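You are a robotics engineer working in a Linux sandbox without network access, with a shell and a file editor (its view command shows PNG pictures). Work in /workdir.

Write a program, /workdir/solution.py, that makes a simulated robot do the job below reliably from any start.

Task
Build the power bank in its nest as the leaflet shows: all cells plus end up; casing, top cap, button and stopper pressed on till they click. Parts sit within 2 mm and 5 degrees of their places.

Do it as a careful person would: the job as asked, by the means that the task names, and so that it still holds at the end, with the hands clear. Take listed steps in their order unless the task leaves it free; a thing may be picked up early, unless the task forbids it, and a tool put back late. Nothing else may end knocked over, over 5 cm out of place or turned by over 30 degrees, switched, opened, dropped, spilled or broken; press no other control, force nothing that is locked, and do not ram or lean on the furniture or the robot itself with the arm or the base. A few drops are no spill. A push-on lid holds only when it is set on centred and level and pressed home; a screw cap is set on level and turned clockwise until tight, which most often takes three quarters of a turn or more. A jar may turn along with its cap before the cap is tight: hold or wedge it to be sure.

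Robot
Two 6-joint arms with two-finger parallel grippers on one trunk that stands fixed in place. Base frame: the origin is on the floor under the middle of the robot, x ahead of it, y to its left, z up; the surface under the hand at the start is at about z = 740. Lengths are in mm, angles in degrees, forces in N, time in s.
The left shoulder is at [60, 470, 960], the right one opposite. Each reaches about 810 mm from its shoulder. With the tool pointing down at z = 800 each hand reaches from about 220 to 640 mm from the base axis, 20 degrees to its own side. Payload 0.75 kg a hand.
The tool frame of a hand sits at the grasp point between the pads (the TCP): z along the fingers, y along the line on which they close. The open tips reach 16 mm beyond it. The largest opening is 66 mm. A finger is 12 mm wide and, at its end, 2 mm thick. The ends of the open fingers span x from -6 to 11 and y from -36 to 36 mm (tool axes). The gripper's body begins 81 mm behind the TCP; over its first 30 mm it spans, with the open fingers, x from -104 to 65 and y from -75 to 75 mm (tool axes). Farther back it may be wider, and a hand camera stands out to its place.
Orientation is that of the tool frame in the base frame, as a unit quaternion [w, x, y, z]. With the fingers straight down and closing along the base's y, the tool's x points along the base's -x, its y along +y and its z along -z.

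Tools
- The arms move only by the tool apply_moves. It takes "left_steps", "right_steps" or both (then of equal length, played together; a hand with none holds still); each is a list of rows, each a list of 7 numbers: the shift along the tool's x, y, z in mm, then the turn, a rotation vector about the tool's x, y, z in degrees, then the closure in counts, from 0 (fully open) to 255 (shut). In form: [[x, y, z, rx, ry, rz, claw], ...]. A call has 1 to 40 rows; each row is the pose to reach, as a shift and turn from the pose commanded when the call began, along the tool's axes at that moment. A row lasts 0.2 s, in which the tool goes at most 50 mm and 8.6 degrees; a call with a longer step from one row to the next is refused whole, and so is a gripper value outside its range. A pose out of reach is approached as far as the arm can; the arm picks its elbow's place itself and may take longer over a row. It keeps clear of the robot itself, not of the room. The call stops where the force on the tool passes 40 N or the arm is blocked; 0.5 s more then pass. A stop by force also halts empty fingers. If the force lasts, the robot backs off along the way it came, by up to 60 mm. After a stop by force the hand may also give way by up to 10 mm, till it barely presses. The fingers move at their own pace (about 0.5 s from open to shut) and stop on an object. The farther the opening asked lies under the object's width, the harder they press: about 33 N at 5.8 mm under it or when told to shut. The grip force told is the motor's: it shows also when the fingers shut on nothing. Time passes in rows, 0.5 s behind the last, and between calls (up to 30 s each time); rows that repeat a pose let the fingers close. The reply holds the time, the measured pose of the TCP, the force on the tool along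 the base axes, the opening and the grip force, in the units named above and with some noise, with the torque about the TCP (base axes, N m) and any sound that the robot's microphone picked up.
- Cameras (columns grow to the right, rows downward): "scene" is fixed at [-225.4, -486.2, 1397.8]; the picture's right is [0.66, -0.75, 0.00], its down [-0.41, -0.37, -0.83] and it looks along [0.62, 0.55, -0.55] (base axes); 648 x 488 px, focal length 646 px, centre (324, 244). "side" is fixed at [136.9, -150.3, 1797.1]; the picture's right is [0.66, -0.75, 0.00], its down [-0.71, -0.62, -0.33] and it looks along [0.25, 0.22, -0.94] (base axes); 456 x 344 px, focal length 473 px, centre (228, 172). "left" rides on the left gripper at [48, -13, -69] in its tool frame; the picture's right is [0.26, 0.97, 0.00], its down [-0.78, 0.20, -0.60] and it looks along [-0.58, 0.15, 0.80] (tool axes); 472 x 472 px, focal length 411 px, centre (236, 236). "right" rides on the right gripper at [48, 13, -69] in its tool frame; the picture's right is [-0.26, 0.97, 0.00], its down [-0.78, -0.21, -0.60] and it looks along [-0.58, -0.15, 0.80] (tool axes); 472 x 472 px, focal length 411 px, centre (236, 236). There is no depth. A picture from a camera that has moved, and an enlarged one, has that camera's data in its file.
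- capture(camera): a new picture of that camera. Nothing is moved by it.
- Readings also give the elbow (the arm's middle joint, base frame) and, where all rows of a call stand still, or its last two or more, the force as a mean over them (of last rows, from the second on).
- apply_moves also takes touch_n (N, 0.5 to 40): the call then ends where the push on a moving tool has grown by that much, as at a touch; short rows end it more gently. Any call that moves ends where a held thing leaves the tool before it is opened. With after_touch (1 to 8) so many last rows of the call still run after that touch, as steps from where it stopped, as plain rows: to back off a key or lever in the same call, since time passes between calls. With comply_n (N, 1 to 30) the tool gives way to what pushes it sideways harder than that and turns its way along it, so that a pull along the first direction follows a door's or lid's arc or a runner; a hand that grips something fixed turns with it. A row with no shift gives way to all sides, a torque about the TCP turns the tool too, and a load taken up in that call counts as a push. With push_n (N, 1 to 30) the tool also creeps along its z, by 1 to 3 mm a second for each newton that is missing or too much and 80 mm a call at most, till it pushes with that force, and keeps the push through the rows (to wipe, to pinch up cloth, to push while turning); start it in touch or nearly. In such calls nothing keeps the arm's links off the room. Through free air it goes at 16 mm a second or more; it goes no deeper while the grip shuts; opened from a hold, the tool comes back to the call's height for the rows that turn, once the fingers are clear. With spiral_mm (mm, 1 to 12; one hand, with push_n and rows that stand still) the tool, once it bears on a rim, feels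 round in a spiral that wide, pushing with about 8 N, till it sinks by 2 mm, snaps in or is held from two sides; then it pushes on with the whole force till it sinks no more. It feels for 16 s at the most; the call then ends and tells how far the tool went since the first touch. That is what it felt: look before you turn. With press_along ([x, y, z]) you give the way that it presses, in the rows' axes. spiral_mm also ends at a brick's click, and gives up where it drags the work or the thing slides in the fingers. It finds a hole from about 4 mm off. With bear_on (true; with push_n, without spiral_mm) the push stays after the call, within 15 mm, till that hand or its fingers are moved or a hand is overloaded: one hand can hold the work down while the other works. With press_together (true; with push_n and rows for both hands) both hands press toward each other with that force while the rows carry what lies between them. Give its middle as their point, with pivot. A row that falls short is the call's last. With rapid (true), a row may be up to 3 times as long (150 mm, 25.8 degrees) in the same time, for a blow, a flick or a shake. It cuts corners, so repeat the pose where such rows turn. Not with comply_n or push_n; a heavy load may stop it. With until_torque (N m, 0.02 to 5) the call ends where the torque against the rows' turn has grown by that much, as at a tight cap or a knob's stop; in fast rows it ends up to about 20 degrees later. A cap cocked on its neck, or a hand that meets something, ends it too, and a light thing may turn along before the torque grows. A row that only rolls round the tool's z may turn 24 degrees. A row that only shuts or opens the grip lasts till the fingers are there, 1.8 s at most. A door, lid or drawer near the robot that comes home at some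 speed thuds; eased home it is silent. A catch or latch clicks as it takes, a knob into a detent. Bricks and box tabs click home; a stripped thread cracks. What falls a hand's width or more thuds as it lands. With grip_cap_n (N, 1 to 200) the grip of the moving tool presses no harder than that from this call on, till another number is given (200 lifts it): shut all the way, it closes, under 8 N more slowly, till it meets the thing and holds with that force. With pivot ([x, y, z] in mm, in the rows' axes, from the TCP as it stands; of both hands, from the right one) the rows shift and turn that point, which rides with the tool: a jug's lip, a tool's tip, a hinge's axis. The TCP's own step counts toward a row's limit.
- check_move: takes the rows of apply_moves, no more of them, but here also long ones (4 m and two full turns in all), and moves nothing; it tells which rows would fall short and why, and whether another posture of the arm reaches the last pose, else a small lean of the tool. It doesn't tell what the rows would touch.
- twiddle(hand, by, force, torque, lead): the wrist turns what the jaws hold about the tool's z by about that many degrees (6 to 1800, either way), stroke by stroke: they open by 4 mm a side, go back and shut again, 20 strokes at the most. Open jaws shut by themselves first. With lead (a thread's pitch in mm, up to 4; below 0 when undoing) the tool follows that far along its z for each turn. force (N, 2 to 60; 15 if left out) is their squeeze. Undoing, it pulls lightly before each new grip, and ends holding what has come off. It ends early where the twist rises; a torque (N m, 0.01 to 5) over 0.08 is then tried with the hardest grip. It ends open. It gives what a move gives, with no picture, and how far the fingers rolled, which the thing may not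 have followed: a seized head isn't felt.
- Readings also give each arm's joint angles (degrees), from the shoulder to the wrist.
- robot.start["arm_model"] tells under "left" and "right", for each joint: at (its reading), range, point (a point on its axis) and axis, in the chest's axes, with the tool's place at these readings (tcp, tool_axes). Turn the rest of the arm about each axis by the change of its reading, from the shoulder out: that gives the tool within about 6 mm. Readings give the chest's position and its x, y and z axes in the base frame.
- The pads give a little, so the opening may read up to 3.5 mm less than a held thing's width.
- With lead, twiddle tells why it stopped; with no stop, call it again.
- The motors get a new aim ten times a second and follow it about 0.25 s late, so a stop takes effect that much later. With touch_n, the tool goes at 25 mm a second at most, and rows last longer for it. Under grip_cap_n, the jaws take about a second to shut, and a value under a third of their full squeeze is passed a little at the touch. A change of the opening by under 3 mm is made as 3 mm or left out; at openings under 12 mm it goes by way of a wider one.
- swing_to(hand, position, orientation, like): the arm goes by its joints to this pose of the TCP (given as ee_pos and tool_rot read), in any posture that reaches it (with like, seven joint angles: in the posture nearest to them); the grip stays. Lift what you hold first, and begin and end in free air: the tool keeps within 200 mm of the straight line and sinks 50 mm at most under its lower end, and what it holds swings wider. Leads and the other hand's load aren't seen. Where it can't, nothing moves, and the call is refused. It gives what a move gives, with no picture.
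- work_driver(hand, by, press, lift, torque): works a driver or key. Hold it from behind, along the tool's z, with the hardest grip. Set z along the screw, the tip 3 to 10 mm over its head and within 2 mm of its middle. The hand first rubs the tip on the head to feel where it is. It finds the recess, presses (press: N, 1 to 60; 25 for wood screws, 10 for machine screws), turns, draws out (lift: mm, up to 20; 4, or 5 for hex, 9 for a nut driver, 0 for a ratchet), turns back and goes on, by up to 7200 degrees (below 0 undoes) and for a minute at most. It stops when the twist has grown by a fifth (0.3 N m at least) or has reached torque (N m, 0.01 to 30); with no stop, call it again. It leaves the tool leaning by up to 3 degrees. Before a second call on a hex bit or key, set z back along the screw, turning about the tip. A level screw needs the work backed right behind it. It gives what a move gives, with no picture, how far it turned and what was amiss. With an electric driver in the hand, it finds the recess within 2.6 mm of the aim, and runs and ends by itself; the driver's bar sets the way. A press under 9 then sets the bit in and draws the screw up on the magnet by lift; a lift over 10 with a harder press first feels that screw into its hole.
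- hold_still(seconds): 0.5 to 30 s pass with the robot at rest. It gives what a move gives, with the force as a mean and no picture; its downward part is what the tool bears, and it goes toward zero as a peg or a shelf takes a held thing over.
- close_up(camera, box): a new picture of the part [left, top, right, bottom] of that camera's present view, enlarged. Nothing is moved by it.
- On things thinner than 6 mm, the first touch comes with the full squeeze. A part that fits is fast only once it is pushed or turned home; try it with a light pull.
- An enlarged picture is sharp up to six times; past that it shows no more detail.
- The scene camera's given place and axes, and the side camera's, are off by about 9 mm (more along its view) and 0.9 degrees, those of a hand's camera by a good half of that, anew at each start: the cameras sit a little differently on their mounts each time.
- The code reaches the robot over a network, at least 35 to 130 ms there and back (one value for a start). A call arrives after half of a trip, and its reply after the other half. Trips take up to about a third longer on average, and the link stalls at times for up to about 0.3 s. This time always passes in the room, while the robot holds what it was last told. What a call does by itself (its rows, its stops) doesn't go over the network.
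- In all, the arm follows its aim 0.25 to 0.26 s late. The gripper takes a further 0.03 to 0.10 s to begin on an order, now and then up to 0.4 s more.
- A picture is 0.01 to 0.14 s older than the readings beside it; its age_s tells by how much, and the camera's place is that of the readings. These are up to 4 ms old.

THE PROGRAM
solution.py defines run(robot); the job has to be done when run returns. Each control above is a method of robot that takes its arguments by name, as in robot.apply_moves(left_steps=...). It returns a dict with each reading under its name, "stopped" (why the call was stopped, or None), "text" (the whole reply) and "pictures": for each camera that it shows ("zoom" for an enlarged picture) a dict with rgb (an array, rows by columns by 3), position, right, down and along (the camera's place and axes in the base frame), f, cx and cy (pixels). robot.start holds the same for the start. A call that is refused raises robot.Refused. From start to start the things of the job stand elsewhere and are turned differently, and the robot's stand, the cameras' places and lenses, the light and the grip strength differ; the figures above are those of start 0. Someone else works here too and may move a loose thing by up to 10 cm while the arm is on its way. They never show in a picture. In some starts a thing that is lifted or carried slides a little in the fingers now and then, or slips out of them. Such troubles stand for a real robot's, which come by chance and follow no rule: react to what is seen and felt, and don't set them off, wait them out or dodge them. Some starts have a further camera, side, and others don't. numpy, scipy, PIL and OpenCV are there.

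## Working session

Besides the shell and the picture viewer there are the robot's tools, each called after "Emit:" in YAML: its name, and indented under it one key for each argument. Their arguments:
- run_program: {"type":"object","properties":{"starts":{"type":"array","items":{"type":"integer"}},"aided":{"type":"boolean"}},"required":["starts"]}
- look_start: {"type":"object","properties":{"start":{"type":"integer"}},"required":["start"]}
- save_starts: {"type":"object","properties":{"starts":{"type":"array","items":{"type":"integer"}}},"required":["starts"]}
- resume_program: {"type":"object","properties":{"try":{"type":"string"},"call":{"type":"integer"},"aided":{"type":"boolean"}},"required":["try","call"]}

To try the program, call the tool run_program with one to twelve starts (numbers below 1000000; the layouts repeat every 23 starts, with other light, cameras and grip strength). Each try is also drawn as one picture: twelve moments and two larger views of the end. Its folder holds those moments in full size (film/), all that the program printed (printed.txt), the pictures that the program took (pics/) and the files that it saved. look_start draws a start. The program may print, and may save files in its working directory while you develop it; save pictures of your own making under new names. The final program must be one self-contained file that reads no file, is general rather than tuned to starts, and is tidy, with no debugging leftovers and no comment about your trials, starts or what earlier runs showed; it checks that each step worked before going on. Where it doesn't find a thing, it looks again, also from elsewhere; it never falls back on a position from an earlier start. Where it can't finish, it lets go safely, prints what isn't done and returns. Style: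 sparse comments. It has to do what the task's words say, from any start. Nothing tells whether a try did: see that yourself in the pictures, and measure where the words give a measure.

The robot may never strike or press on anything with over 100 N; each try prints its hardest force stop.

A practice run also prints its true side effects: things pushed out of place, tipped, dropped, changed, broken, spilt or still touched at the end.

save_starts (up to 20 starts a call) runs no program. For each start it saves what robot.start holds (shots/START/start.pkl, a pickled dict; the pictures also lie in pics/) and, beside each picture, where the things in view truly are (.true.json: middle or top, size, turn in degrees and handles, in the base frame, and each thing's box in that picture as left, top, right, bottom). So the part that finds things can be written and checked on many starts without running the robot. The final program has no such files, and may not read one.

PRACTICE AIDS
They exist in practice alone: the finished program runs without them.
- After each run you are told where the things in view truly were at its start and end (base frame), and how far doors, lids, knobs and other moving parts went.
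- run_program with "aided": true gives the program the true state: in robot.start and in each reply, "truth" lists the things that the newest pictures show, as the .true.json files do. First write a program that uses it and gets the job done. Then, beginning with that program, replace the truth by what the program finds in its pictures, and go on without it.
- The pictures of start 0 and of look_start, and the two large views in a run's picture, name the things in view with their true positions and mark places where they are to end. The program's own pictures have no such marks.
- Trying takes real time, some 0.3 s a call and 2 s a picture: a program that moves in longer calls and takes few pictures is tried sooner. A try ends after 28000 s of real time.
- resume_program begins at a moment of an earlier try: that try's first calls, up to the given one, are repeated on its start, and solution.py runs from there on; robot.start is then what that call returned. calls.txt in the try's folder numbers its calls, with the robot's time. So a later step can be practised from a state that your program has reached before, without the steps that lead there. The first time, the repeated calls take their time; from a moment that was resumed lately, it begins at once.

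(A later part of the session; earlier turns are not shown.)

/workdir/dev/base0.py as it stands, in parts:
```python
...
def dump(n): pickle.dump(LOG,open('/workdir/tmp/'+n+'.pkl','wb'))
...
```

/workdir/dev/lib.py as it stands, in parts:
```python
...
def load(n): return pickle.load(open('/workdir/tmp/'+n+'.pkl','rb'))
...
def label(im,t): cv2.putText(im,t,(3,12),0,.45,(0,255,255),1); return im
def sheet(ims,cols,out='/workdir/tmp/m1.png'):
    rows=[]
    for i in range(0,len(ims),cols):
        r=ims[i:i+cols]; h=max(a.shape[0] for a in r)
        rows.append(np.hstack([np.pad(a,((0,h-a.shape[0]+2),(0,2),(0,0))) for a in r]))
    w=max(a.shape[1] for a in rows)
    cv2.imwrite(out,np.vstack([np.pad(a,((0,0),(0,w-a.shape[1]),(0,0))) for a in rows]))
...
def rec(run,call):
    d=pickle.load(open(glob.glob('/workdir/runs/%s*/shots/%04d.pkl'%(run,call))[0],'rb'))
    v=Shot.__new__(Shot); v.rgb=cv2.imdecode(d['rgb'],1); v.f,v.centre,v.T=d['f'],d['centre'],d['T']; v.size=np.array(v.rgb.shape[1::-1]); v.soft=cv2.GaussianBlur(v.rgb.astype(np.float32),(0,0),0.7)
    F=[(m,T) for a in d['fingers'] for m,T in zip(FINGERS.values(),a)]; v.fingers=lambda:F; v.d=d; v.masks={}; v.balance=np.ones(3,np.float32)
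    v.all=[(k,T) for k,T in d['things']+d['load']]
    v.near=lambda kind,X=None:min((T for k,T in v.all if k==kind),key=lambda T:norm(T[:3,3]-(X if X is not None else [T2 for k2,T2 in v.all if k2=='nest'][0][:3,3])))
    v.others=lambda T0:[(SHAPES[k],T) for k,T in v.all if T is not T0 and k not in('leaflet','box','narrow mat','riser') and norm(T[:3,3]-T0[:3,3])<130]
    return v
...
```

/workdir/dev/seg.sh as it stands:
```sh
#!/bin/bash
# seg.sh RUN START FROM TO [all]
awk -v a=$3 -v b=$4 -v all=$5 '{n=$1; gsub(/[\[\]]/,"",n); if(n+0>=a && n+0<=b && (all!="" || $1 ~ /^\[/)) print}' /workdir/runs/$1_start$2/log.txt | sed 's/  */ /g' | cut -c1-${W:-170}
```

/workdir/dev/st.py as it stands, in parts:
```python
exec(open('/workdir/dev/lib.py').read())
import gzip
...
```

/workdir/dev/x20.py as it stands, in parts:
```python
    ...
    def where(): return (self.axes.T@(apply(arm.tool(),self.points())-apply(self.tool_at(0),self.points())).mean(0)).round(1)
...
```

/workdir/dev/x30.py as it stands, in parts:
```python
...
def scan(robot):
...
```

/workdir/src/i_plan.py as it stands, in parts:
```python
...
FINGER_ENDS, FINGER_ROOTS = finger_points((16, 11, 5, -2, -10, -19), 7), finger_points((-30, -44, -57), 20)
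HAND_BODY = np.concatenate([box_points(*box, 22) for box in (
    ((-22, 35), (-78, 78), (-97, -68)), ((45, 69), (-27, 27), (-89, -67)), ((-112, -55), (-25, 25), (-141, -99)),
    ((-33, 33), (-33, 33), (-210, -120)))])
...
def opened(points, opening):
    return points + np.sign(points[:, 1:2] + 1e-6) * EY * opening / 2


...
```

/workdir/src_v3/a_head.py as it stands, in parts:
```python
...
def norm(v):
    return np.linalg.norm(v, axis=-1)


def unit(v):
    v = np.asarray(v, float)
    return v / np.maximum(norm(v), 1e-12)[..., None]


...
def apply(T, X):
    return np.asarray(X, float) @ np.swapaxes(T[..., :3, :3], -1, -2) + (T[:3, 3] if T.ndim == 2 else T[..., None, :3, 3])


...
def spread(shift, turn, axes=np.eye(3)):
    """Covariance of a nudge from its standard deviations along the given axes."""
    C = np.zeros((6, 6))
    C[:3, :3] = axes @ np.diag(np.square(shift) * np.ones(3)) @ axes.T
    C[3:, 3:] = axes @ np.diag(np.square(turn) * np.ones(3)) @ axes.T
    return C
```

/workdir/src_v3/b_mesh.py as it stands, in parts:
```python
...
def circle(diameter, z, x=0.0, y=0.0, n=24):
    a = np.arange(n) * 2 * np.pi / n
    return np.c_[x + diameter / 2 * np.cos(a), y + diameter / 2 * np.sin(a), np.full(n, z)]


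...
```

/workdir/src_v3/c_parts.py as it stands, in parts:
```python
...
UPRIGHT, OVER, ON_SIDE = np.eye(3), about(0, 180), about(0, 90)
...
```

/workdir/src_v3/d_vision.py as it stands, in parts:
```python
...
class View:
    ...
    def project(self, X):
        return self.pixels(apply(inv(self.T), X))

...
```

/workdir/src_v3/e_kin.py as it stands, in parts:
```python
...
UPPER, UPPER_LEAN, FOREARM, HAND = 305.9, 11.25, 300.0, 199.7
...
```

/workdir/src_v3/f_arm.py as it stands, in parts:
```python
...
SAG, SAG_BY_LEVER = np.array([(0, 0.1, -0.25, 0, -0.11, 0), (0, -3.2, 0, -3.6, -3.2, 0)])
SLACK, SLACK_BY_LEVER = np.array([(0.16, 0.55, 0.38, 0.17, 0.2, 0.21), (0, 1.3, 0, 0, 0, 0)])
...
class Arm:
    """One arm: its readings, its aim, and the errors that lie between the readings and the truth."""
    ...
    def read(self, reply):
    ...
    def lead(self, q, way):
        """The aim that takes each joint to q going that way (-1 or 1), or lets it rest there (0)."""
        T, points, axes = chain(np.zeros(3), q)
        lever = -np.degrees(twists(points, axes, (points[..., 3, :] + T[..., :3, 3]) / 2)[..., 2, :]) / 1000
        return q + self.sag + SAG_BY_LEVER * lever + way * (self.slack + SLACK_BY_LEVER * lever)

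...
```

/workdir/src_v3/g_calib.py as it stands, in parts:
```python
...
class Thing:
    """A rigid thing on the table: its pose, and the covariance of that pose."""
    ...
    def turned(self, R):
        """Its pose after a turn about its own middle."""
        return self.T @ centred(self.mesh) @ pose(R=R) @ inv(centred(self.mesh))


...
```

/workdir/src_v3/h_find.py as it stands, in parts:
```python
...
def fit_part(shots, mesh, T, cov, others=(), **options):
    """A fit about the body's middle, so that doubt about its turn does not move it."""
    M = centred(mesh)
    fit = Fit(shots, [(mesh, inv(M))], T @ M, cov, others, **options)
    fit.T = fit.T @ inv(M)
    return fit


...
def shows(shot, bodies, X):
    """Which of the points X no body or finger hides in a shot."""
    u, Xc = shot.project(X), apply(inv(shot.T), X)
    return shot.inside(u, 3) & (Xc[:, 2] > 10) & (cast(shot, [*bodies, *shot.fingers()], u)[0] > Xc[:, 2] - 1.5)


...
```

Emit:
run_program:
  starts: [46,48,50,49,56,57,1000,1001]
  aided: true

```text
start 46: the program ran to its end; ended at 206 s after 116 calls; force stops 0; side effects: none; picture: runs/033_start46/film.png
truly, at the start (base frame, mm): bottom cap middle [312.0, 188.0, 745.0], turned 135.0 degrees; green contact plate middle [348.0, 373.0, 754.0], turned -95.0 degrees; black cell holder middle [489.0, 134.0, 746.0], turned -93.0 degrees; round cell middle [357.0, 89.0, 772.0], turned -38.0 degrees; round cell middle [359.0, 39.0, 772.0], turned 143.0 degrees; round cell middle [610.0, -209.0, 772.0], turned 160.0 degrees; round cell middle [578.0, -189.0, 749.0], turned 90.0 degrees; round cell middle [458.0, -224.0, 778.0], turned -61.0 degrees; orange cell holder middle [300.0, 420.0, 754.0], turned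 -107.0 degrees; red contact plate middle [458.0, -145.0, 754.0], turned -90.0 degrees; control board middle [402.0, -145.0, 758.0], turned -90.0 degrees; outer casing middle [576.0, 405.0, 759.0], turned 47.0 degrees; top cap middle [478.0, -329.0, 745.0], turned 23.0 degrees; dust stopper middle [390.0, -272.0, 746.0], turned -174.0 degrees; cell mat middle [400.0, -145.0, 750.0], turned -90.0 degrees; back cover middle [452.0, -460.0, 750.0], turned -90.0 degrees
truly, at the end (base frame, mm): bottom cap middle [312.0, 188.0, 745.0], turned 135.0 degrees; green contact plate middle [348.0, 373.0, 754.0], turned -95.0 degrees; black cell holder middle [489.0, 134.0, 746.0], turned -93.0 degrees; round cell middle [357.0, 89.0, 772.0], turned -38.0 degrees; round cell middle [359.0, 39.0, 772.0], turned 143.0 degrees; round cell middle [610.0, -209.0, 772.0], turned 160.0 degrees; round cell middle [578.0, -189.0, 749.0], turned 90.0 degrees; round cell middle [458.0, -224.0, 778.0], turned -61.0 degrees; orange cell holder middle [300.0, 420.0, 754.0], turned -107.0 degrees; red contact plate middle [468.0, -145.0, 752.0], turned -88.0 degrees; control board middle [331.0, -326.0, 745.0], turned -91.0 degrees; outer casing middle [576.0, 405.0, 759.0], turned 47.0 degrees; top cap middle [478.0, -329.0, 745.0], turned 23.0 degrees; dust stopper middle [390.0, -272.0, 746.0], turned -174.0 degrees; cell mat middle [400.0, -145.0, 750.0], turned -90.0 degrees; flat battery pack middle [315.0, -460.0, 756.0], turned -90.0 degrees

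start 48: the program ran to its end; ended at 208 s after 138 calls; force stops 0; side effects: none; picture: runs/033_start48/film.png
truly, at the start (base frame, mm): bottom cap middle [306.0, 341.0, 751.0], turned -91.0 degrees; green contact plate middle [363.0, 340.0, 754.0], turned -91.0 degrees; black cell holder middle [334.0, 163.0, 746.0], turned 147.0 degrees; round cell middle [584.0, 62.0, 772.0], turned 164.0 degrees; round cell middle [543.0, -112.0, 778.0], turned -146.0 degrees; round cell middle [550.0, -150.0, 778.0], turned 144.0 degrees; round cell middle [487.0, -235.0, 778.0], turned -95.0 degrees; round cell middle [504.0, -295.0, 772.0], turned -93.0 degrees; orange cell holder middle [517.0, 336.0, 754.0], turned -132.0 degrees; red contact plate middle [508.0, -145.0, 754.0], turned -90.0 degrees; control board middle [452.0, -145.0, 758.0], turned -90.0 degrees; outer casing middle [516.0, 198.0, 754.0], turned -3.0 degrees; top cap middle [343.0, 69.0, 745.0], turned -3.0 degrees; power button middle [312.0, -206.0, 752.0], turned -48.0 degrees; dust stopper middle [551.0, 104.0, 746.0], turned 86.0 degrees; cell mat middle [450.0, -145.0, 750.0], turned -90.0 degrees
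truly, at the end (base frame, mm): bottom cap middle [306.0, 341.0, 751.0], turned -91.0 degrees; green contact plate middle [363.0, 340.0, 754.0], turned -91.0 degrees; black cell holder middle [334.0, 163.0, 746.0], turned 147.0 degrees; round cell middle [584.0, 62.0, 772.0], turned 164.0 degrees; round cell middle [543.0, -112.0, 778.0], turned -146.0 degrees; round cell middle [550.0, -150.0, 778.0], turned 144.0 degrees; round cell middle [487.0, -235.0, 778.0], turned -95.0 degrees; round cell middle [504.0, -295.0, 772.0], turned -93.0 degrees; orange cell holder middle [517.0, 336.0, 754.0], turned -132.0 degrees; red contact plate middle [508.0, -145.0, 754.0], turned -90.0 degrees; control board middle [385.0, -318.0, 745.0], turned -93.0 degrees; outer casing middle [516.0, 198.0, 754.0], turned -3.0 degrees; top cap middle [343.0, 69.0, 745.0], turned -3.0 degrees; power button middle [312.0, -206.0, 752.0], turned -48.0 degrees; dust stopper middle [551.0, 104.0, 746.0], turned 86.0 degrees; cell mat middle [450.0, -145.0, 750.0], turned -90.0 degrees

start 50: the program ran to its end; ended at 383 s after 197 calls; force stops 0; side effects: none; picture: runs/033_start50/film.png
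truly, at the start (base frame, mm): bottom cap middle [336.0, 87.0, 745.0], turned -168.0 degrees; green contact plate middle [375.0, 368.0, 754.0], turned -98.0 degrees; black cell holder middle [442.0, 425.0, 752.0], turned 105.0 degrees; round cell middle [409.0, -7.0, 772.0], turned 137.0 degrees; round cell middle [341.0, -91.0, 778.0], turned -52.0 degrees; round cell middle [381.0, -149.0, 778.0], turned 52.0 degrees; round cell middle [684.0, -183.0, 772.0], turned -124.0 degrees; round cell middle [323.0, -280.0, 749.0], turned 174.0 degrees; orange cell holder middle [425.0, 193.0, 748.0], turned -92.0 degrees; red contact plate middle [489.0, -160.0, 754.0], turned -95.0 degrees; control board middle [433.0, -154.0, 758.0], turned -95.0 degrees; outer casing middle [549.0, 416.0, 760.0], turned -82.0 degrees; top cap middle [449.0, -294.0, 749.0], turned 98.0 degrees; power button middle [553.0, 45.0, 746.0], turned 89.0 degrees; dust stopper middle [614.0, -307.0, 746.0], turned 161.0 degrees; cell mat middle [431.0, -154.0, 750.0], turned -95.0 degrees
truly, at the end (base frame, mm): bottom cap middle [336.0, 87.0, 745.0], turned -168.0 degrees; green contact plate middle [342.0, 200.0, 741.0], turned -94.0 degrees; black cell holder middle [442.0, 425.0, 752.0], turned 105.0 degrees; round cell middle [410.0, -7.0, 772.0], turned 138.0 degrees; round cell middle [341.0, -91.0, 778.0], turned -52.0 degrees; round cell middle [381.0, -149.0, 778.0], turned 52.0 degrees; round cell middle [684.0, -183.0, 772.0], turned -124.0 degrees; round cell middle [323.0, -280.0, 749.0], turned 174.0 degrees; orange cell holder middle [425.0, 193.0, 748.0], turned -92.0 degrees; red contact plate middle [489.0, -160.0, 754.0], turned -95.0 degrees; control board middle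 [671.0, 360.0, 745.0], turned 142.0 degrees; outer casing middle [549.0, 416.0, 760.0], turned -82.0 degrees; top cap middle [449.0, -294.0, 749.0], turned 98.0 degrees; power button middle [553.0, 45.0, 746.0], turned 89.0 degrees; dust stopper middle [614.0, -307.0, 746.0], turned 161.0 degrees; narrow parts mat middle [436.0, 360.0, 746.0], turned -98.0 degrees

start 49: the program ran to its end; ended at 320 s after 196 calls; force stops 0; side effects: none; picture: runs/033_start49/film.png
truly, at the start (base frame, mm): bottom cap middle [336.0, 118.0, 745.0], turned 103.0 degrees; green contact plate middle [393.0, 302.0, 754.0], turned -89.0 degrees; black cell holder middle [470.0, 335.0, 752.0], turned 95.0 degrees; round cell middle [332.0, 24.0, 772.0], turned -109.0 degrees; round cell middle [566.0, -83.0, 778.0], turned -88.0 degrees; round cell middle [647.0, -192.0, 772.0], turned -102.0 degrees; round cell middle [562.0, -264.0, 772.0], turned -143.0 degrees; round cell middle [497.0, -283.0, 772.0], turned -74.0 degrees; orange cell holder middle [415.0, 54.0, 748.0], turned -72.0 degrees; red contact plate middle [503.0, -125.0, 754.0], turned -88.0 degrees; control board middle [447.0, -128.0, 758.0], turned -88.0 degrees; outer casing middle [323.0, 277.0, 760.0], turned 105.0 degrees; top cap middle [387.0, -30.0, 751.0], turned -180.0 degrees; power button middle [448.0, -216.0, 752.0], turned -30.0 degrees; dust stopper middle [313.0, -289.0, 746.0], turned 78.0 degrees; cell mat middle [445.0, -128.0, 750.0], turned -88.0 degrees
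truly, at the end (base frame, mm): bottom cap middle [336.0, 118.0, 745.0], turned 103.0 degrees; green contact plate middle [393.0, 302.0, 754.0], turned -89.0 degrees; black cell holder middle [470.0, 335.0, 752.0], turned 95.0 degrees; round cell middle [332.0, 24.0, 772.0], turned -109.0 degrees; round cell middle [566.0, -83.0, 778.0], turned -88.0 degrees; round cell middle [647.0, -192.0, 772.0], turned -102.0 degrees; round cell middle [562.0, -264.0, 772.0], turned -143.0 degrees; round cell middle [497.0, -283.0, 772.0], turned -74.0 degrees; orange cell holder middle [415.0, 54.0, 748.0], turned -72.0 degrees; red contact plate middle [370.0, -311.0, 741.0], turned -85.0 degrees; control board middle [597.0, -339.0, 745.0], turned -88.0 degrees; outer casing middle [323.0, 277.0, 760.0], turned 105.0 degrees; top cap middle [387.0, -30.0, 751.0], turned -180.0 degrees; dust stopper middle [313.0, -289.0, 746.0], turned 78.0 degrees; shells carton middle [745.0, -315.0, 785.0], turned -87.0 degrees; back cover middle [502.0, -460.0, 750.0], turned -90.0 degrees

start 56: the program ran to its end; ended at 309 s after 200 calls; force stops 0; side effects: none; picture: runs/033_start56/film.png
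truly, at the start (base frame, mm): bottom cap middle [366.0, 459.0, 749.0], turned -20.0 degrees; green contact plate middle [383.0, 364.0, 754.0], turned -95.0 degrees; black cell holder middle [556.0, 291.0, 752.0], turned -78.0 degrees; round cell middle [585.0, -20.0, 772.0], turned 80.0 degrees; round cell middle [572.0, -105.0, 778.0], turned -90.0 degrees; round cell middle [334.0, -143.0, 778.0], turned -147.0 degrees; round cell middle [572.0, -185.0, 778.0], turned -90.0 degrees; round cell middle [620.0, -137.0, 772.0], turned -72.0 degrees; orange cell holder middle [354.0, 200.0, 748.0], turned 122.0 degrees; red contact plate middle [508.0, -145.0, 754.0], turned -90.0 degrees; control board middle [452.0, -145.0, 758.0], turned -90.0 degrees; outer casing middle [492.0, 181.0, 758.0], turned -7.0 degrees; top cap middle [371.0, 29.0, 745.0], turned 171.0 degrees; power button middle [410.0, 83.0, 746.0], turned -158.0 degrees; dust stopper middle [554.0, 101.0, 746.0], turned -130.0 degrees; narrow parts mat middle [443.0, 359.0, 746.0], turned -95.0 degrees
truly, at the end (base frame, mm): bottom cap middle [368.0, 460.0, 749.0], turned -19.0 degrees; green contact plate middle [461.0, 352.0, 747.0], turned -94.0 degrees; black cell holder middle [558.0, 291.0, 752.0], turned -78.0 degrees; round cell middle [585.0, -20.0, 772.0], turned 80.0 degrees; round cell middle [572.0, -105.0, 778.0], turned -90.0 degrees; round cell middle [334.0, -143.0, 778.0], turned -147.0 degrees; round cell middle [572.0, -185.0, 778.0], turned -90.0 degrees; round cell middle [620.0, -137.0, 772.0], turned -72.0 degrees; orange cell holder middle [354.0, 200.0, 748.0], turned 122.0 degrees; red contact plate middle [508.0, -145.0, 754.0], turned -90.0 degrees; control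 board middle [382.0, -318.0, 745.0], turned -91.0 degrees; outer casing middle [492.0, 181.0, 758.0], turned -7.0 degrees; top cap middle [371.0, 29.0, 745.0], turned 171.0 degrees; power button middle [410.0, 83.0, 746.0], turned -158.0 degrees; dust stopper middle [554.0, 101.0, 746.0], turned -130.0 degrees; narrow parts mat middle [445.0, 359.0, 746.0], turned -95.0 degrees

start 57: the program ran to its end; ended at 305 s after 203 calls; force stops 0; side effects: none; picture: runs/033_start57/film.png
truly, at the start (base frame, mm): bottom cap middle [495.0, 174.0, 750.0], turned -44.0 degrees; green contact plate middle [366.0, 330.0, 754.0], turned -94.0 degrees; black cell holder middle [317.0, 364.0, 752.0], turned 77.0 degrees; round cell middle [578.0, 88.0, 772.0], turned -162.0 degrees; round cell middle [328.0, -54.0, 778.0], turned 11.0 degrees; round cell middle [547.0, -127.0, 778.0], turned -91.0 degrees; round cell middle [621.0, -165.0, 772.0], turned 15.0 degrees; round cell middle [464.0, -226.0, 778.0], turned 158.0 degrees; orange cell holder middle [500.0, 371.0, 754.0], turned -79.0 degrees; red contact plate middle [483.0, -126.0, 754.0], turned -91.0 degrees; control board middle [427.0, -125.0, 758.0], turned -91.0 degrees; outer casing middle [668.0, 400.0, 754.0], turned -7.0 degrees; top cap middle [368.0, -55.0, 751.0], turned 87.0 degrees; power button middle [483.0, 45.0, 756.0], turned -166.0 degrees; dust stopper middle [284.0, 75.0, 746.0], turned 37.0 degrees; narrow parts mat middle [427.0, 326.0, 746.0], turned -94.0 degrees
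truly, at the end (base frame, mm): bottom cap middle [495.0, 174.0, 750.0], turned -44.0 degrees; green contact plate middle [366.0, 330.0, 754.0], turned -94.0 degrees; black cell holder middle [317.0, 364.0, 752.0], turned 77.0 degrees; round cell middle [578.0, 88.0, 772.0], turned -162.0 degrees; round cell middle [328.0, -54.0, 778.0], turned 11.0 degrees; round cell middle [547.0, -127.0, 778.0], turned -91.0 degrees; round cell middle [621.0, -165.0, 772.0], turned 15.0 degrees; round cell middle [464.0, -226.0, 778.0], turned 158.0 degrees; orange cell holder middle [500.0, 371.0, 754.0], turned -79.0 degrees; red contact plate middle [470.0, -305.0, 741.0], turned -90.0 degrees; control board middle [380.0, -299.0, 745.0], turned -97.0 degrees; outer casing middle [668.0, 400.0, 754.0], turned -7.0 degrees; top cap middle [368.0, -55.0, 751.0], turned 87.0 degrees; power button middle [483.0, 45.0, 756.0], turned -166.0 degrees; dust stopper middle [284.0, 75.0, 746.0], turned 37.0 degrees; back cover middle [502.0, -460.0, 750.0], turned -90.0 degrees

start 1000: the program ran to its end; ended at 18 s after 331 calls; force stops 0; side effects: none; picture: runs/033_start1000/film.png
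truly, at the start (base frame, mm): bottom cap middle [495.0, 174.0, 750.0], turned -44.0 degrees; green contact plate middle [366.0, 330.0, 754.0], turned -94.0 degrees; black cell holder middle [317.0, 364.0, 752.0], turned 77.0 degrees; round cell middle [578.0, 88.0, 772.0], turned -162.0 degrees; round cell middle [328.0, -54.0, 778.0], turned 11.0 degrees; round cell middle [547.0, -127.0, 778.0], turned -91.0 degrees; round cell middle [621.0, -165.0, 772.0], turned 15.0 degrees; round cell middle [464.0, -226.0, 778.0], turned 158.0 degrees; orange cell holder middle [500.0, 371.0, 754.0], turned -79.0 degrees; red contact plate middle [483.0, -126.0, 754.0], turned -91.0 degrees; control board middle [427.0, -125.0, 758.0], turned -91.0 degrees; outer casing middle [668.0, 400.0, 754.0], turned -7.0 degrees; top cap middle [368.0, -55.0, 751.0], turned 87.0 degrees; power button middle [483.0, 45.0, 756.0], turned -166.0 degrees; dust stopper middle [284.0, 75.0, 746.0], turned 37.0 degrees; narrow parts mat middle [427.0, 326.0, 746.0], turned -94.0 degrees
truly, at the end (base frame, mm): bottom cap middle [495.0, 174.0, 750.0], turned -44.0 degrees; green contact plate middle [366.0, 330.0, 754.0], turned -94.0 degrees; black cell holder middle [317.0, 364.0, 752.0], turned 77.0 degrees; round cell middle [578.0, 88.0, 772.0], turned -162.0 degrees; round cell middle [328.0, -54.0, 778.0], turned 11.0 degrees; round cell middle [547.0, -127.0, 778.0], turned -91.0 degrees; round cell middle [621.0, -165.0, 772.0], turned 15.0 degrees; round cell middle [464.0, -226.0, 778.0], turned 158.0 degrees; orange cell holder middle [500.0, 371.0, 754.0], turned -79.0 degrees; red contact plate middle [483.0, -126.0, 754.0], turned -91.0 degrees; control board middle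 [427.0, -125.0, 758.0], turned -91.0 degrees; outer casing middle [668.0, 400.0, 754.0], turned -7.0 degrees; top cap middle [368.0, -55.0, 751.0], turned 87.0 degrees; power button middle [483.0, 45.0, 756.0], turned -166.0 degrees; dust stopper middle [284.0, 75.0, 746.0], turned 37.0 degrees; narrow parts mat middle [427.0, 326.0, 746.0], turned -94.0 degrees

start 1001: the program ran to its end; ended at 28 s after 331 calls; force stops 0; side effects: none; picture: runs/033_start1001/film.png
truly, at the start (base frame, mm): bottom cap middle [370.0, 415.0, 750.0], turned 114.0 degrees; green contact plate middle [434.0, 326.0, 754.0], turned -89.0 degrees; black cell holder middle [456.0, 200.0, 746.0], turned -179.0 degrees; round cell middle [410.0, 37.0, 772.0], turned -162.0 degrees; round cell middle [368.0, -81.0, 778.0], turned -112.0 degrees; round cell middle [363.0, -163.0, 778.0], turned 68.0 degrees; round cell middle [364.0, -217.0, 778.0], turned -135.0 degrees; round cell middle [528.0, -284.0, 772.0], turned 41.0 degrees; orange cell holder middle [499.0, 425.0, 751.0], turned 165.0 degrees; red contact plate middle [558.0, -145.0, 754.0], turned -90.0 degrees; control board middle [502.0, -145.0, 758.0], turned -90.0 degrees; outer casing middle [667.0, 405.0, 759.0], turned 162.0 degrees; top cap middle [577.0, -46.0, 751.0], turned 22.0 degrees; power button middle [341.0, 143.0, 746.0], turned -101.0 degrees; dust stopper middle [348.0, -18.0, 746.0], turned 158.0 degrees; narrow parts mat middle [495.0, 327.0, 746.0], turned -89.0 degrees
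truly, at the end (base frame, mm): bottom cap middle [370.0, 415.0, 750.0], turned 114.0 degrees; green contact plate middle [434.0, 326.0, 754.0], turned -89.0 degrees; black cell holder middle [456.0, 200.0, 746.0], turned -179.0 degrees; round cell middle [410.0, 37.0, 772.0], turned -162.0 degrees; round cell middle [368.0, -81.0, 778.0], turned -112.0 degrees; round cell middle [363.0, -163.0, 778.0], turned 68.0 degrees; round cell middle [364.0, -217.0, 778.0], turned -135.0 degrees; round cell middle [528.0, -284.0, 772.0], turned 41.0 degrees; orange cell holder middle [499.0, 425.0, 751.0], turned 165.0 degrees; red contact plate middle [558.0, -145.0, 754.0], turned -90.0 degrees; control board middle [502.0, -145.0, 758.0], turned -90.0 degrees; outer casing middle [667.0, 405.0, 759.0], turned 162.0 degrees; top cap middle [577.0, -46.0, 751.0], turned 22.0 degrees; power button middle [341.0, 143.0, 746.0], turned -101.0 degrees; dust stopper middle [348.0, -18.0, 746.0], turned 158.0 degrees; narrow parts mat middle [495.0, 327.0, 746.0], turned -89.0 degrees
```

```bash
cd /workdir; for s in 46 48 49 50 56 57; do echo "== $s"; grep -E "GRIPPED|MISSED|HELD|NO GRASP|TROUBLE|BUG" runs/033_start$s/log.txt | sed 's/  */ /g' | cut -c1-120; done; grep -h ANCHOR runs/033_start{50,57}/log.txt | head -12
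```

```text
== 46
[53] GRIPPED red plate force 0 lean 11 w 18.1 2.9 want 18
[54] TROUBLE the arm was stopped: stopped in row 5 (right hand): the held thing left the tool; the commanded pose is now
[78] NO GRASP red plate
[78] NO GRASP red plate
[78] NO GRASP red plate
[78] NO GRASP red plate
[78] NO GRASP red plate
[87] GRIPPED board force 0 lean 10 w 2.7 17.2 want 3.8
[89] HELD tips at [-2.6 -0.2 2.7] 2.7
[106] GRIPPED board force 0 lean 11 w 5.7 17.5 want 6.35
[108] HELD tips at [-27.9 -0.2 3.8] 5.7
== 48
[54] GRIPPED board force 0 lean 10 w 2.4 33.1 want 3.8
[56] HELD tips at [-4.1 0. 4.2] 2.7
[72] GRIPPED board force 0 lean 11 w 2.4 31.1 want 3.8
[74] HELD tips at [-2.5 -0. 3.1] 2.7
[91] GRIPPED board force 0 lean 11 w 5.8 17.6 want 6.35
[93] HELD tips at [-28.5 0.1 4.1] 5.8
[110] GRIPPED board force 0 lean 11 w 2.4 29.4 want 3.8
[112] HELD tips at [-2.9 -0.1 4. ] 2.7
[128] GRIPPED board force 0 lean 11 w 5.4 29.8 want 6.35
[130] HELD tips at [-29. 0.1 4.4] 5.8
[138] NO GRASP red plate
[138] NO GRASP red plate
[138] NO GRASP red plate
== 49
[59] GRIPPED red plate force 0 lean 11 w 18.1 8.5 want 18
[61] HELD tips at [-1.6 0.2 -0.9] 18.1
[83] GRIPPED red plate force 3 lean 6 w 0.0 0.1 want 18
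[85] MISSED
[94] GRIPPED red plate force 6 lean 6 w 18.1 3.7 want 18
[95] TROUBLE the arm was stopped: stopped in row 5 (right hand): the held thing left the tool; the commanded pose is now
[130] GRIPPED red plate force 3 lean 17 w 0.0 6.1 want 18
[132] MISSED
[145] GRIPPED red plate force 1.5 lean 6 w 0.0 0.2 want 18
[147] MISSED
[156] GRIPPED red plate force 3 lean 5 w 0.0 11.4 want 18
[158] MISSED
[167] GRIPPED board force 0 lean 11 w 2.5 21.0 want 3.8
[169] HELD tips at [-3.5 0.3 4.3] 2.7
[186] GRIPPED board force 0 lean 11 w 5.7 16.6 want 6.35
[188] HELD tips at [-28.4 0.2 4.5] 5.7
== 50
[51] GRIPPED green plate force 0 lean 6 w 21.6 5.1 want 21.7
[53] HELD tips at [-0.2 -0.2 -0.6] 21.6
[73] GRIPPED green plate force 3 lean 6 w 18.8 3.9 want 21.7
[75] MISSED
[85] GRIPPED green plate force 6 lean 6 w 22.6 4.0 want 21.7
[87] HELD tips at [-0. -0.2 0.7] 21.6
[104] GRIPPED green plate force 3 lean 16 w 21.6 6.4 want 21.7
[106] HELD tips at [ 0.1 -0.2 2. ] 21.6
[125] GRIPPED green plate force 1.5 lean 6 w 0.0 5.7 want 21.7
[127] MISSED
[137] GRIPPED green plate force 3 lean 6 w 21.4 7.1 want 21.7
[139] HELD tips at [ 0.3 -0.2 1. ] 21.4
[157] GRIPPED board force 0 lean 15 w 2.6 17.0 want 3.8
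[159] HELD tips at [-2.3 -0.1 3.9] 2.8
[186] GRIPPED board force 0 lean 25 w 5.6 30.3 want 6.35
[188] HELD tips at [-26.9 -0.2 5.3] 5.6
== 56
[54] GRIPPED green plate force 0 lean 11 w 21.5 5.4 want 21.7
[56] HELD tips at [-0.6 -0.3 -0.1] 21.5
[73] GRIPPED green plate force 3 lean 6 w 21.5 7.1 want 21.7
[75] HELD tips at [-0.1 -0.3 1.2] 21.5
[95] GRIPPED green plate force 6 lean 6 w 27.8 3.4 want 21.7
[97] MISSED
[114] GRIPPED green plate force 3 lean 16 w 21.5 5.2 want 21.7
[116] HELD tips at [38.3 -0.4 1.9] 21.5
[133] GRIPPED green plate force 1.5 lean 5 w 21.5 6.7 want 21.7
[135] HELD tips at [-0.5 -0.3 1.4] 21.5
[152] GRIPPED green plate force 3 lean 6 w 21.5 7.4 want 21.7
[154] HELD tips at [-1.6 -0.3 1.3] 21.5
[170] GRIPPED board force 0 lean 10 w 2.6 19.8 want 3.8
[172] HELD tips at [-2.7 -0.3 3.5] 2.6
[190] GRIPPED board force 0 lean 5 w 5.5 30.1 want 6.35
[192] HELD tips at [-28.3 -0.4 3.4] 5.5
== 57
[59] GRIPPED board force 0 lean 10 w 3.3 9.1 want 3.8
[61] HELD tips at [-4.1 -0.1 4. ] 2.6
[78] GRIPPED board force 0 lean 10 w 2.6 15.3 want 3.8
[80] HELD tips at [-5. 0. 2.5] 2.6
[98] GRIPPED board force 0 lean 5 w 5.6 23.5 want 6.35
[100] HELD tips at [-28.8 0.1 3.3] 5.9
[118] GRIPPED board force 0 lean 11 w 2.6 15.7 want 3.8
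[120] HELD tips at [-1.4 0. 4.1] 2.6
[136] GRIPPED board force 0 lean 5 w 5.6 26.2 want 6.35
[138] HELD tips at [-27.8 -0.6 5. ] 5.9
[156] GRIPPED red plate force 0 lean 11 w 18.2 5.9 want 18
[158] HELD tips at [ 0.4 -0.2 -1.3] 18.2
[178] GRIPPED red plate force 3 lean 5 w 18.5 4.1 want 18
[180] HELD tips at [-0.1 -0.1 -0.2] 18.2
[201] GRIPPED red plate force 3 lean 6 w 0.0 0.2 want 18
[203] MISSED
[45] ANCHOR [-0.01  0.03 -0.08  0.02 -0.04  0.11]
[64] ANCHOR [ 0.02 -0.02  0.07 -0.02 -0.31  0.01]
[77] ANCHOR [ 0.03  0.02  0.07 -0.   -0.35  0.04]
[97] ANCHOR [-0.01 -0.01 -0.03  0.01 -0.02 -0.07]
[116] ANCHOR [ 0.06 -0.18  0.15  0.11 -0.29  0.09]
[129] ANCHOR [-0.03 -0.02  0.    0.08 -0.27 -0.03]
[149] ANCHOR [ 0.02  0.06 -0.13  0.07  0.19  0.  ]
[177] ANCHOR [ 0.01  0.11 -0.06 -0.    0.    0.1 ]
[45] ANCHOR [ 0.02 -0.04  0.15 -0.01 -0.15 -0.01]
[71] ANCHOR [ 0.01  0.01  0.02 -0.02 -0.    0.07]
[90] ANCHOR [ 0.   -0.02  0.05 -0.   -0.03  0.  ]
[110] ANCHOR [ 0.   -0.01  0.03  0.    0.01  0.  ]
```

```bash
cd /workdir; cat > dev/t51.py <<'E'
exec(open('/workdir/dev/lib.py').read())
import re
D=sum((pickle.load(open('/workdir/runs/033_start%d/scan.pkl'%s,'rb')) for s in(1000,1001)),[])
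C=collections.Counter(re.sub(r'[-\d.]+','#',t)[:230] for _,_,t in D)
for k,v in C.most_common(6): print(v,repr(k))
bad=np.array(['body' in t for _,_,t in D]); T=np.array([d[0] for d in D]); w=T[:,:3,3]-HAND*T[:,:3,2]
im=np.full((500,900,3),255,np.uint8)
for p,b,t in zip(w,bad,T):
    cv2.circle(im,(int(p[0]*1.3)+20,int(490-(p[2]-820)*1.7)),2,(0,0,255) if b else (0,160,0),-1)
    cv2.circle(im,(int(p[0]*1.3)+470,int(490-(p[1]+250)*.55)),2,(0,0,255) if b else (0,160,0),-1)
for x in range(0,301,50): cv2.putText(im,str(x),(int(x*1.3)+10,498),0,.35,0); cv2.putText(im,str(x),(int(x*1.3)+460,498),0,.35,0)
for z in range(850,1101,50): cv2.putText(im,str(z),(0,int(490-(z-820)*1.7)),0,.35,0)
for y in range(-200,601,100): cv2.putText(im,str(y),(440,int(490-(y+250)*.55)),0,.35,0)
cv2.imwrite('/workdir/tmp/m1.png',im)
E
OMP_NUM_THREADS=1 timeout 100 python3 dev/t51.py
```

```text
415 'every row is in reach'
83 'left hand would fall short: row # (row #: joint # at its end (# is at the shoulder); short by # mm and # degrees; another posture of the arm reaches the last pose)'
79 "left hand would fall short: row # (row #: the arm would meet the robot's body; short by # mm and # degrees; no clear posture reaches the last pose from here; it does with the tool turned by [#, #, #] degrees about the base axes)"
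46 "left hand would fall short: row # (row #: the arm would meet the robot's body; short by # mm and # degrees; no clear posture reaches the last pose from here)"
25 'left hand would fall short: row # (row #: joint # at its end (# is at the shoulder); short by # mm and # degrees; no clear posture reaches the last pose from here; it does with the tool turned by [#, #, #] degrees about the base a'
5 'left hand would fall short: row # (row #: joint # at its end (# is at the shoulder); short by # mm and # degrees; no clear posture reaches the last pose from here)'
```

View /workdir/tmp/m1.png

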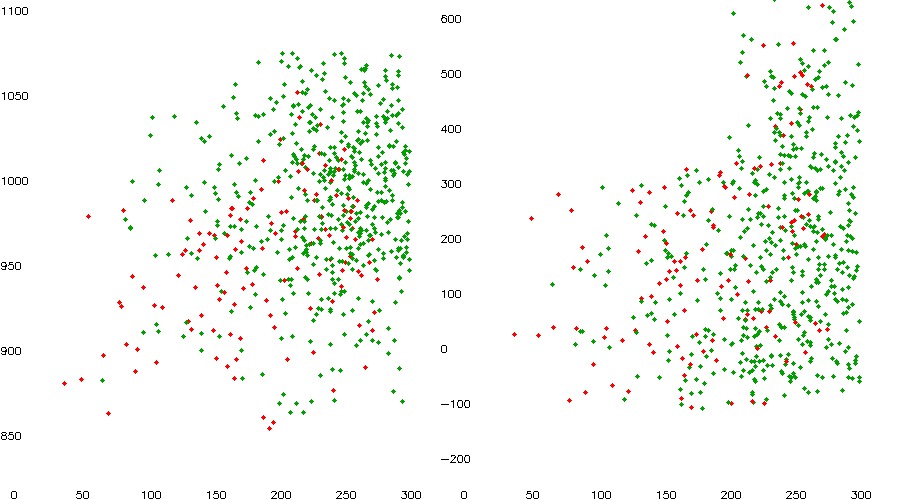

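```bash
cd /workdir; W=150 dev/seg.sh 033 46 44 54 all | grep -v STOCK; W=150 dev/seg.sh 033 49 72 96 all
```

```text
 45 t113 r n40 [463.9, -90.7, 846.8] F [-1.1, -2.0, 0.7] w 66.0 0.0 
 46 t116 r n13 [456.9, -108.6, 845.0] F [-0.2, -0.1, 0.5] w 66.0 0.0 
 47 t117 r n0 [456.7, -109.0, 845.0] F [-1.2, -1.6, -0.5] w 66.0 0.0 
[47] ANCHOR [-0.02 0.01 -0.04 -0. 0.19 0.03]
[48] locate red plate s0.92 n493 moved [ 0.4 -0.2 1.1 1. -0. 0.1] [ 453.9 -150.1 755. ] yaw -90.9 tilt 1.0 TRUE [458, -145, 754] yaw -90 tilt 0
 49 t119 r n6 [457.3, -149.9, 794.2] F [1.1, 1.3, 2.1] w 66.0 0.0 
 51 t120 r n1 [457.2, -149.8, 793.7] F [-2.6, -1.9, -0.9] w 31.9 0.1 
 52 t122 r n5 [457.4, -146.9, 771.0] F [1.4, 0.8, 2.4] w 31.9 0.1 
 53 t123 r n1 [457.3, -146.5, 771.0] F [0.6, 1.1, 0.8] w 18.1 2.9 {'grip_cap_n': 5}
[53] GRIPPED red plate force 0 lean 11 w 18.1 2.9 want 18
 54 t126 r n5 [458.4, -146.7, 797.8] F [1.1, -0.8, 0.6] w 0.0 19.4 EXTRA stopped in row 5 (right hand): the held thing left the tool; the commanded po
[54] TROUBLE the arm was stopped: stopped in row 5 (right hand): the held thing left the tool; the commanded pose is now the measured one
[72] locate red plate s0.88 n479 moved [ 0.7 -1.1 2.2 -0.8 -0.3 0.2] [ 379.5 -313.4 743. ] yaw 92.6 tilt 0.9 TRUE [387, -309, 741] yaw -87 tilt 0
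 73 t163 r n6 [386.7, -296.8, 782.8] F [-3.1, -2.8, 1.0] w 66.0 0.1 
 75 t164 r n1 [386.9, -296.8, 783.0] F [-1.0, 0.4, -1.2] w 48.6 0.0 
 76 t166 r n5 [385.4, -300.5, 759.9] F [1.3, 0.8, 2.7] w 33.6 0.1 
 77 t167 r n1 [386.7, -299.8, 759.6] F [3.2, 1.4, 0.8] w 33.6 0.1 
 78 t168 r n1 [386.5, -300.2, 759.5] F [-0.9, -0.7, -1.1] w 33.6 0.1 
 79 t169 r n4 [386.9, -299.8, 759.4] F [-0.6, 0.2, 3.3] w 33.6 0.1 
 80 t172 r n1 [387.0, -299.4, 759.1] F [0.2, -0.6, 2.5] w 0.0 0.0 {'grip_cap_n': 5}
 81 t172 r n1 [386.6, -299.5, 759.3] F [-0.7, -1.0, 1.8] w 0.0 0.1 {'grip_cap_n': 5}
 82 t173 r n1 [386.6, -299.5, 759.3] F [-1.7, 0.0, 0.4] w 0.0 0.0 {'grip_cap_n': 5}
 83 t174 r n1 [386.6, -299.5, 759.2] F [-1.7, -0.3, 2.4] w 0.0 0.1 {'grip_cap_n': 5}
[83] GRIPPED red plate force 3 lean 6 w 0.0 0.1 want 18
 84 t175 r n1 [386.6, -299.6, 759.3] F [-0.9, 0.0, -0.3] w 31.9 0.1 
 85 t176 r n5 [385.1, -295.8, 798.0] F [0.3, 0.5, -4.1] w 31.9 0.0 
[85] MISSED
 86 t178 r n4 [386.1, -339.5, 832.5] F [4.0, 1.8, -2.5] w 66.0 0.1 
 87 t178 r n0 [386.0, -339.5, 832.3] F [0.7, 0.2, -0.6] w 66.0 0.1 
[87] ANCHOR [-0.02 0.01 0.03 0.08 -0.06 -0.03]
[88] locate red plate s0.89 n473 moved [ 0.1 -0. 0.4 -0.4 -0.2 -0.1] [ 379.5 -313.5 743.8] yaw 92.4 tilt 1.5 TRUE [387, -309, 741] yaw -87 tilt 0
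 89 t180 r n6 [385.2, -296.8, 782.7] F [-3.6, -2.3, 2.3] w 66.0 0.0 
 91 t181 r n1 [386.5, -296.0, 783.0] F [3.2, 1.4, -0.3] w 57.0 0.0 
 92 t183 r n5 [385.4, -300.0, 759.1] F [1.3, 0.9, 3.1] w 33.0 0.0 
 93 t184 r n4 [384.8, -300.5, 757.9] F [-0.8, -0.7, 1.9] w 33.0 0.0 
 94 t186 r n1 [384.2, -300.7, 756.6] F [-2.2, -1.7, 0.1] w 18.1 3.7 {'grip_cap_n': 5}
[94] GRIPPED red plate force 6 lean 6 w 18.1 3.7 want 18
 95 t188 r n5 [385.6, -299.9, 777.2] F [-1.7, -0.3, 0.5] w 0.0 18.8 EXTRA stopped in row 5 (right hand): the held thing left the tool; the commanded p
[95] TROUBLE the arm was stopped: stopped in row 5 (right hand): the held thing left the tool; the commanded pose is now the measured one
 96 t189 r n0 [386.3, -299.5, 777.2] F [0.3, 1.0, 0.6] w 0.0 18.4 
[96] ABANDON
```

```bash
cd /workdir; cat > dev/t52.py <<'E'
exec(open('/workdir/dev/lib.py').read())
D=sum((pickle.load(open('/workdir/runs/033_start%d/scan.pkl'%s,'rb')) for s in(1000,1001)),[])
D=[d for d in D if 'joint' not in d[2]]
bad=np.array(['body' in t for _,_,t in D]); T=np.array([d[0] for d in D]); Q=np.array([d[1] for d in D])
P=np.r_[opened(np.r_[FINGER_ENDS,FINGER_ROOTS],66),HAND_BODY]; X=apply(T,P)
res=[]
for x0 in range(150,260,5):
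  for z0 in range(830,960,5):
   for r in (0,10,20):
    dx=X[...,0]-x0; dz=X[...,2]-z0
    d=np.where((dx<0)&(dz<0),np.maximum(dx,dz),np.hypot(np.maximum(dx,0),np.maximum(dz,0))).min(1)
    hit=d<r; res.append(((hit!=bad).sum(),x0,z0,r,(bad&~hit).sum(),(hit&~bad).sum()))
print(bad.sum(),len(bad)); print(sorted(res)[:8])
print(sorted([r for r in res if r[4]<=3 and r[3]==10],key=lambda r:r[5])[:5])
_,x0,z0,r,_,_=sorted(res)[0]
dx=X[...,0]-x0; dz=X[...,2]-z0; d=np.where((dx<0)&(dz<0),np.maximum(dx,dz),np.hypot(np.maximum(dx,0),np.maximum(dz,0))); k=d.argmin(1); d=d.min(1)
for i in np.flatnonzero((d<r)!=bad)[:30]: print(bad[i],'%.0f'%d[i],P[k[i]].round(),X[i,k[i]].round(),Q[i].round(),D[i][2][70:135])
E
OMP_NUM_THREADS=1 timeout 200 python3 dev/t52.py | cut -c1-200
cat > dev/t53.py <<'E'
exec(open('/workdir/dev/lib.py').read())
A=Arm.__new__(Arm); A.sag,A.slack=SAG,SLACK
for who in (('steer',),('follow',)):
  print(who); allr=[]
  for s in (46,48,49,50,56,57):
    M=pickle.load(open('/workdir/runs/033_start%d/moves.pkl'%s,'rb')); R=[]
    for n,arm,f1,f2,rows,q0,a0,q1,a1,load in M:
        if f1 in who and (f1=='steer' or f2=='line'):
            way=np.sign(q1-q0)*(np.abs(q1-q0)>(0.08 if f1=='steer' else 0.5))
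            R.append(np.c_[way,a1-A.lead(q1,way)])
    R=np.array(R); allr.append(R)
  R=np.concatenate(allr); print(len(R))
  for j in range(6):
    w,e=R[:,j,0],R[:,j,1]; print(j,*['%+d n%d %.2f sd %.2f |'%(k,(w==k).sum(),np.median(e[w==k]),1.48*np.median(np.abs(e[w==k]-np.median(e[w==k])))) for k in(-1,1)])
E
OMP_NUM_THREADS=1 timeout 200 python3 dev/t53.py
```

```text
126 547
[(np.int64(30), 175, 835, 0, np.int64(8), np.int64(22)), (np.int64(31), 180, 830, 0, np.int64(9), np.int64(22)), (np.int64(33), 165, 830, 10, np.int64(7), np.int64(26)), (np.int64(35), 170, 840, 0, np
[(np.int64(51), 165, 840, 10, np.int64(2), np.int64(49)), (np.int64(56), 170, 835, 10, np.int64(2), np.int64(54)), (np.int64(59), 160, 855, 10, np.int64(3), np.int64(56)), (np.int64(61), 175, 830, 10,
True 0 [-22. -78. -97.] [175.  34. 833.] [-74.  39.  91.  32.  25.  53.] 's body; short by 5.0 mm and 3.0 degrees; no clear posture reache
True 14 [-112.  -25.  -99.] [162. 563. 849.] [  11.   10.  153.  -22.   20. -124.] 's body; short by 40.0 mm and 14.0 degrees; no clear posture reac
False -4 [ 35.  78. -68.] [171. 205. 803.] [-47.  28. 130. -89.  29.  -5.] 
False -2 [-112.  -25. -141.] [169. -95. 833.] [-76.  50.  71.  48.  69.  27.] 
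True 3 [-22. -78. -97.] [178. 285. 800.] [ -47.   20.  153. -157.   45. -100.] 's body; short by 39.0 mm and 27.0 degrees; another posture of th
False -2 [ 69.  27. -67.] [142.  32. 833.] [ -87.   33.  100.   71.   44. -119.] 
False -1 [-112.  -25.  -99.] [174. 235. 831.] [-56.  13. 137.  41.  57.  36.] 
True 0 [-112.  -25. -120.] [175. 229. 820.] [-51.  23. 132.  69.  18.  50.] 's body; short by 6.0 mm and 4.0 degrees; no clear posture reache
False -1 [ 35.  78. -97.] [174. 508. 803.] [ 46.  34. 149. -78.  58.  42.] 
False -3 [ 69.  27. -67.] [169. 433. 832.] [-32.  16. 150.  44.  42. -91.] 
False -1 [-112.   25. -120.] [174. 413. 827.] [  -0.   20.  153. -109.   42.  -56.] 
False -4 [ 69.   9. -67.] [171. 305. 826.] [ -57.   17.  138.   34.   58. -115.] 
False -18 [ 35. -78. -68.] [150. 244. 817.] [ -57.    9.  156. -159.   43. -141.]  from this posture; short by 80.0 mm and 39.0 degrees; no clear p
False -10 [ 69. -27. -67.] [150.  -8. 825.] [ -79.   33.  106.  121.   22. -139.] 
True 25 [-18.  37. -30.] [200. 464. 838.] [  26.    7.  151.  -24.   44. -127.] 's body; short by 24.0 mm and 10.0 degrees; no clear posture reac
False -4 [-112.  -25. -141.] [171. -37. 805.] [-71.  52.  75.  40.  63.  51.] 
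False -6 [-112.  -25. -141.] [169.  82. 820.] [-75.  30. 128.  81.  60. -38.] 
False -4 [ 35.  78. -68.] [162. 237. 831.] [ -69.   23.  123.   41.   67. -164.] 
True 5 [ 9. 33. 16.] [174. 525. 840.] [ 12. -23. 156.   4.  48. -45.] 's body; short by 16.0 mm and 2.0 degrees; no clear posture reach
False -1 [-112.  -25. -141.] [174. 225. 801.] [-61.  33. 122.  65.  60.  55.] 
False -5 [ 35.  78. -68.] [163. 206. 830.] [ -41.   27.  137. -109.   53.   19.] 
False -1 [-112.   -8.  -99.] [173. 389. 834.] [-27.  11. 150.  62.  27.  80.] 
False -8 [ 35. -78. -97.] [167.  45. 816.] [-70.  60.  64.  22. 104. -11.] 
False -6 [ 69. -27. -67.] [169. 156. 828.] [-63.  27. 115.  11.  64. -88.] 
False -8 [ 35. -78. -82.] [160. -27. 827.] [-82.  47.  74.  41.  90. -71.] 
False -8 [ 35.  78. -68.] [161.  30. 827.] [ -70.   54.   65.   13.   92. -144.] 
False -6 [-22. -78. -68.] [168. 239. 829.] [-62.  13. 136.  42.  42.  -5.] 
False -1 [ 35.  78. -97.] [174. 112. 819.] [ -81.   41.   98.   67.   71. -154.] 
True 3 [-14. -50. -19.] [178. 101. 831.] [-67.  46.  76.  -2.  87.  71.] 's body; short by 5.0 mm and 2.0 degrees; no clear posture reache
True 3 [-11.  46. -10.] [178. 455. 835.] [ -16.   -6.  152.   18.   46. -149.] 's body; short by 3.0 mm and 1.0 degrees; no clear posture reache
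('steer',)Traceback (most recent call last):
  File "/workdir/dev/t53.py", line 12, in <module>
    R=np.concatenate(allr); print(len(R))
ValueError: all the input arrays must have same number of dimensions, but the array at index 0 has 1 dimension(s) and the array at index 1 has 3 dimension(s)
```

```bash
cd /workdir; sed -i 's/R=np.array(R); allr.append(R)/allr+=[np.array(R)] if R else []/' dev/t53.py; sed -i "s/if f1 in who and (f1=='steer' or f2=='line')/if f1 in who and (f1=='steer' or f2=='line' and rows>3)/" dev/t53.py; OMP_NUM_THREADS=1 timeout 200 python3 dev/t53.py
```

```text
('steer',)
54
0 -1 n23 0.02 sd 0.12 | +1 n10 -0.00 sd 0.07 |
1 -1 n2 1.15 sd 0.01 | +1 n3 -1.13 sd 0.24 |
2 -1 n5 0.47 sd 0.01 | +1 n9 -0.29 sd 0.37 |
3 -1 n17 -0.01 sd 0.21 | +1 n25 0.07 sd 0.20 |
4 -1 n28 0.03 sd 0.27 | +1 n4 -0.27 sd 0.27 |
5 -1 n17 0.26 sd 0.18 | +1 n10 -0.16 sd 0.21 |
('follow',)
205
0 -1 n42 0.00 sd 0.12 | +1 n45 -0.04 sd 0.12 |
1 -1 n73 -0.11 sd 0.14 | +1 n118 -0.02 sd 0.16 |
2 -1 n65 -0.05 sd 0.23 | +1 n39 0.01 sd 0.27 |
3 -1 n59 0.13 sd 0.22 | +1 n73 -0.09 sd 0.15 |
4 -1 n126 0.06 sd 0.26 | +1 n72 0.14 sd 0.16 |
5 -1 n66 0.11 sd 0.25 | +1 n68 -0.10 sd 0.27 |
```

```bash
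cd /workdir; cat > dev/t54.py <<'E'
exec(open('/workdir/dev/lib.py').read())
import re
out=[]
for d in sorted(glob.glob('/workdir/runs/03[012]_start*')):
    for l in open(d+'/log.txt'):
        m=re.match(r'\[(\d+)\] poles (\S+)',l)
        if not m: continue
        n=int(m[1])
        for c in (n-1,n):
            if not os.path.exists(d+'/shots/%04d.pkl'%c): continue
            v=rec(os.path.basename(d),c)
            cells=[T for k,T in v.d['load'] if k=='cell'] or [T for k,T in v.all if k=='cell']
            T0=min(cells,key=lambda T:norm(v.project(apply(T,(0,0,40)))-v.centre)+norm(apply(T,(0,0,40))-v.T[:3,3]))
            O=v.others(T0); t=Thing('cell',T0)
            t.T=fit_part([v],t.mesh,T0,spread(2,1.5),O).T
            for T in (t.T,t.turned(OVER)):
                facing=unit(v.T[:3,3]-apply(T,(0,0,65)))@T[:3,2]
                if facing<.35 or shows(v,O,apply(T,circle(12,64.7,n=16))).mean()<.6: continue
                g=np.linspace(-10,10,60); X=apply(T,np.stack(np.broadcast_arrays(g[None],g[:,None],64.8),-1))
                q=(v.project(X)-.5).astype(np.float32); im=cv2.remap(v.rgb,q[...,0],q[...,1],cv2.INTER_CUBIC)
                out.append((os.path.basename(d)[4:].replace('start',''),c,m[2],facing,abs(T[2,2]),im))
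pickle.dump(out,open('/workdir/tmp/ends.pkl','wb')); print(len(out))
ims=[]
for s,c,p,f,up,im in out:
    a=im[...,::-1].astype(float); mid=np.median(a[20:40,20:40]); a=np.clip((a-mid)*3+150,0,255).astype(np.uint8)
    a=np.ascontiguousarray(a); cv2.putText(a,'%s %d'%(p,mid),(0,8),0,.3,(0,255,255)); cv2.putText(a,'%s %s'%(s,'' if up>.9 else 'L'),(0,59),0,.3,(0,255,255)); ims.append(a)
sheet(ims,18)
E
OMP_NUM_THREADS=1 timeout 400 python3 dev/t54.py
```

```text
Traceback (most recent call last):
  File "/workdir/dev/t54.py", line 5, in <module>
    for l in open(d+'/log.txt'):
             ~~~~^^^^^^^^^^^^^^
FileNotFoundError: [Errno 2] No such file or directory: '/workdir/runs/031_start20/log.txt'
```

```bash
cd /workdir; sed -i "s#glob.glob('/workdir/runs/03\[012\]_start\*')#glob.glob('/workdir/runs/032_start*')#" dev/t54.py; OMP_NUM_THREADS=1 timeout 400 python3 dev/t54.py
```

```text
89
```

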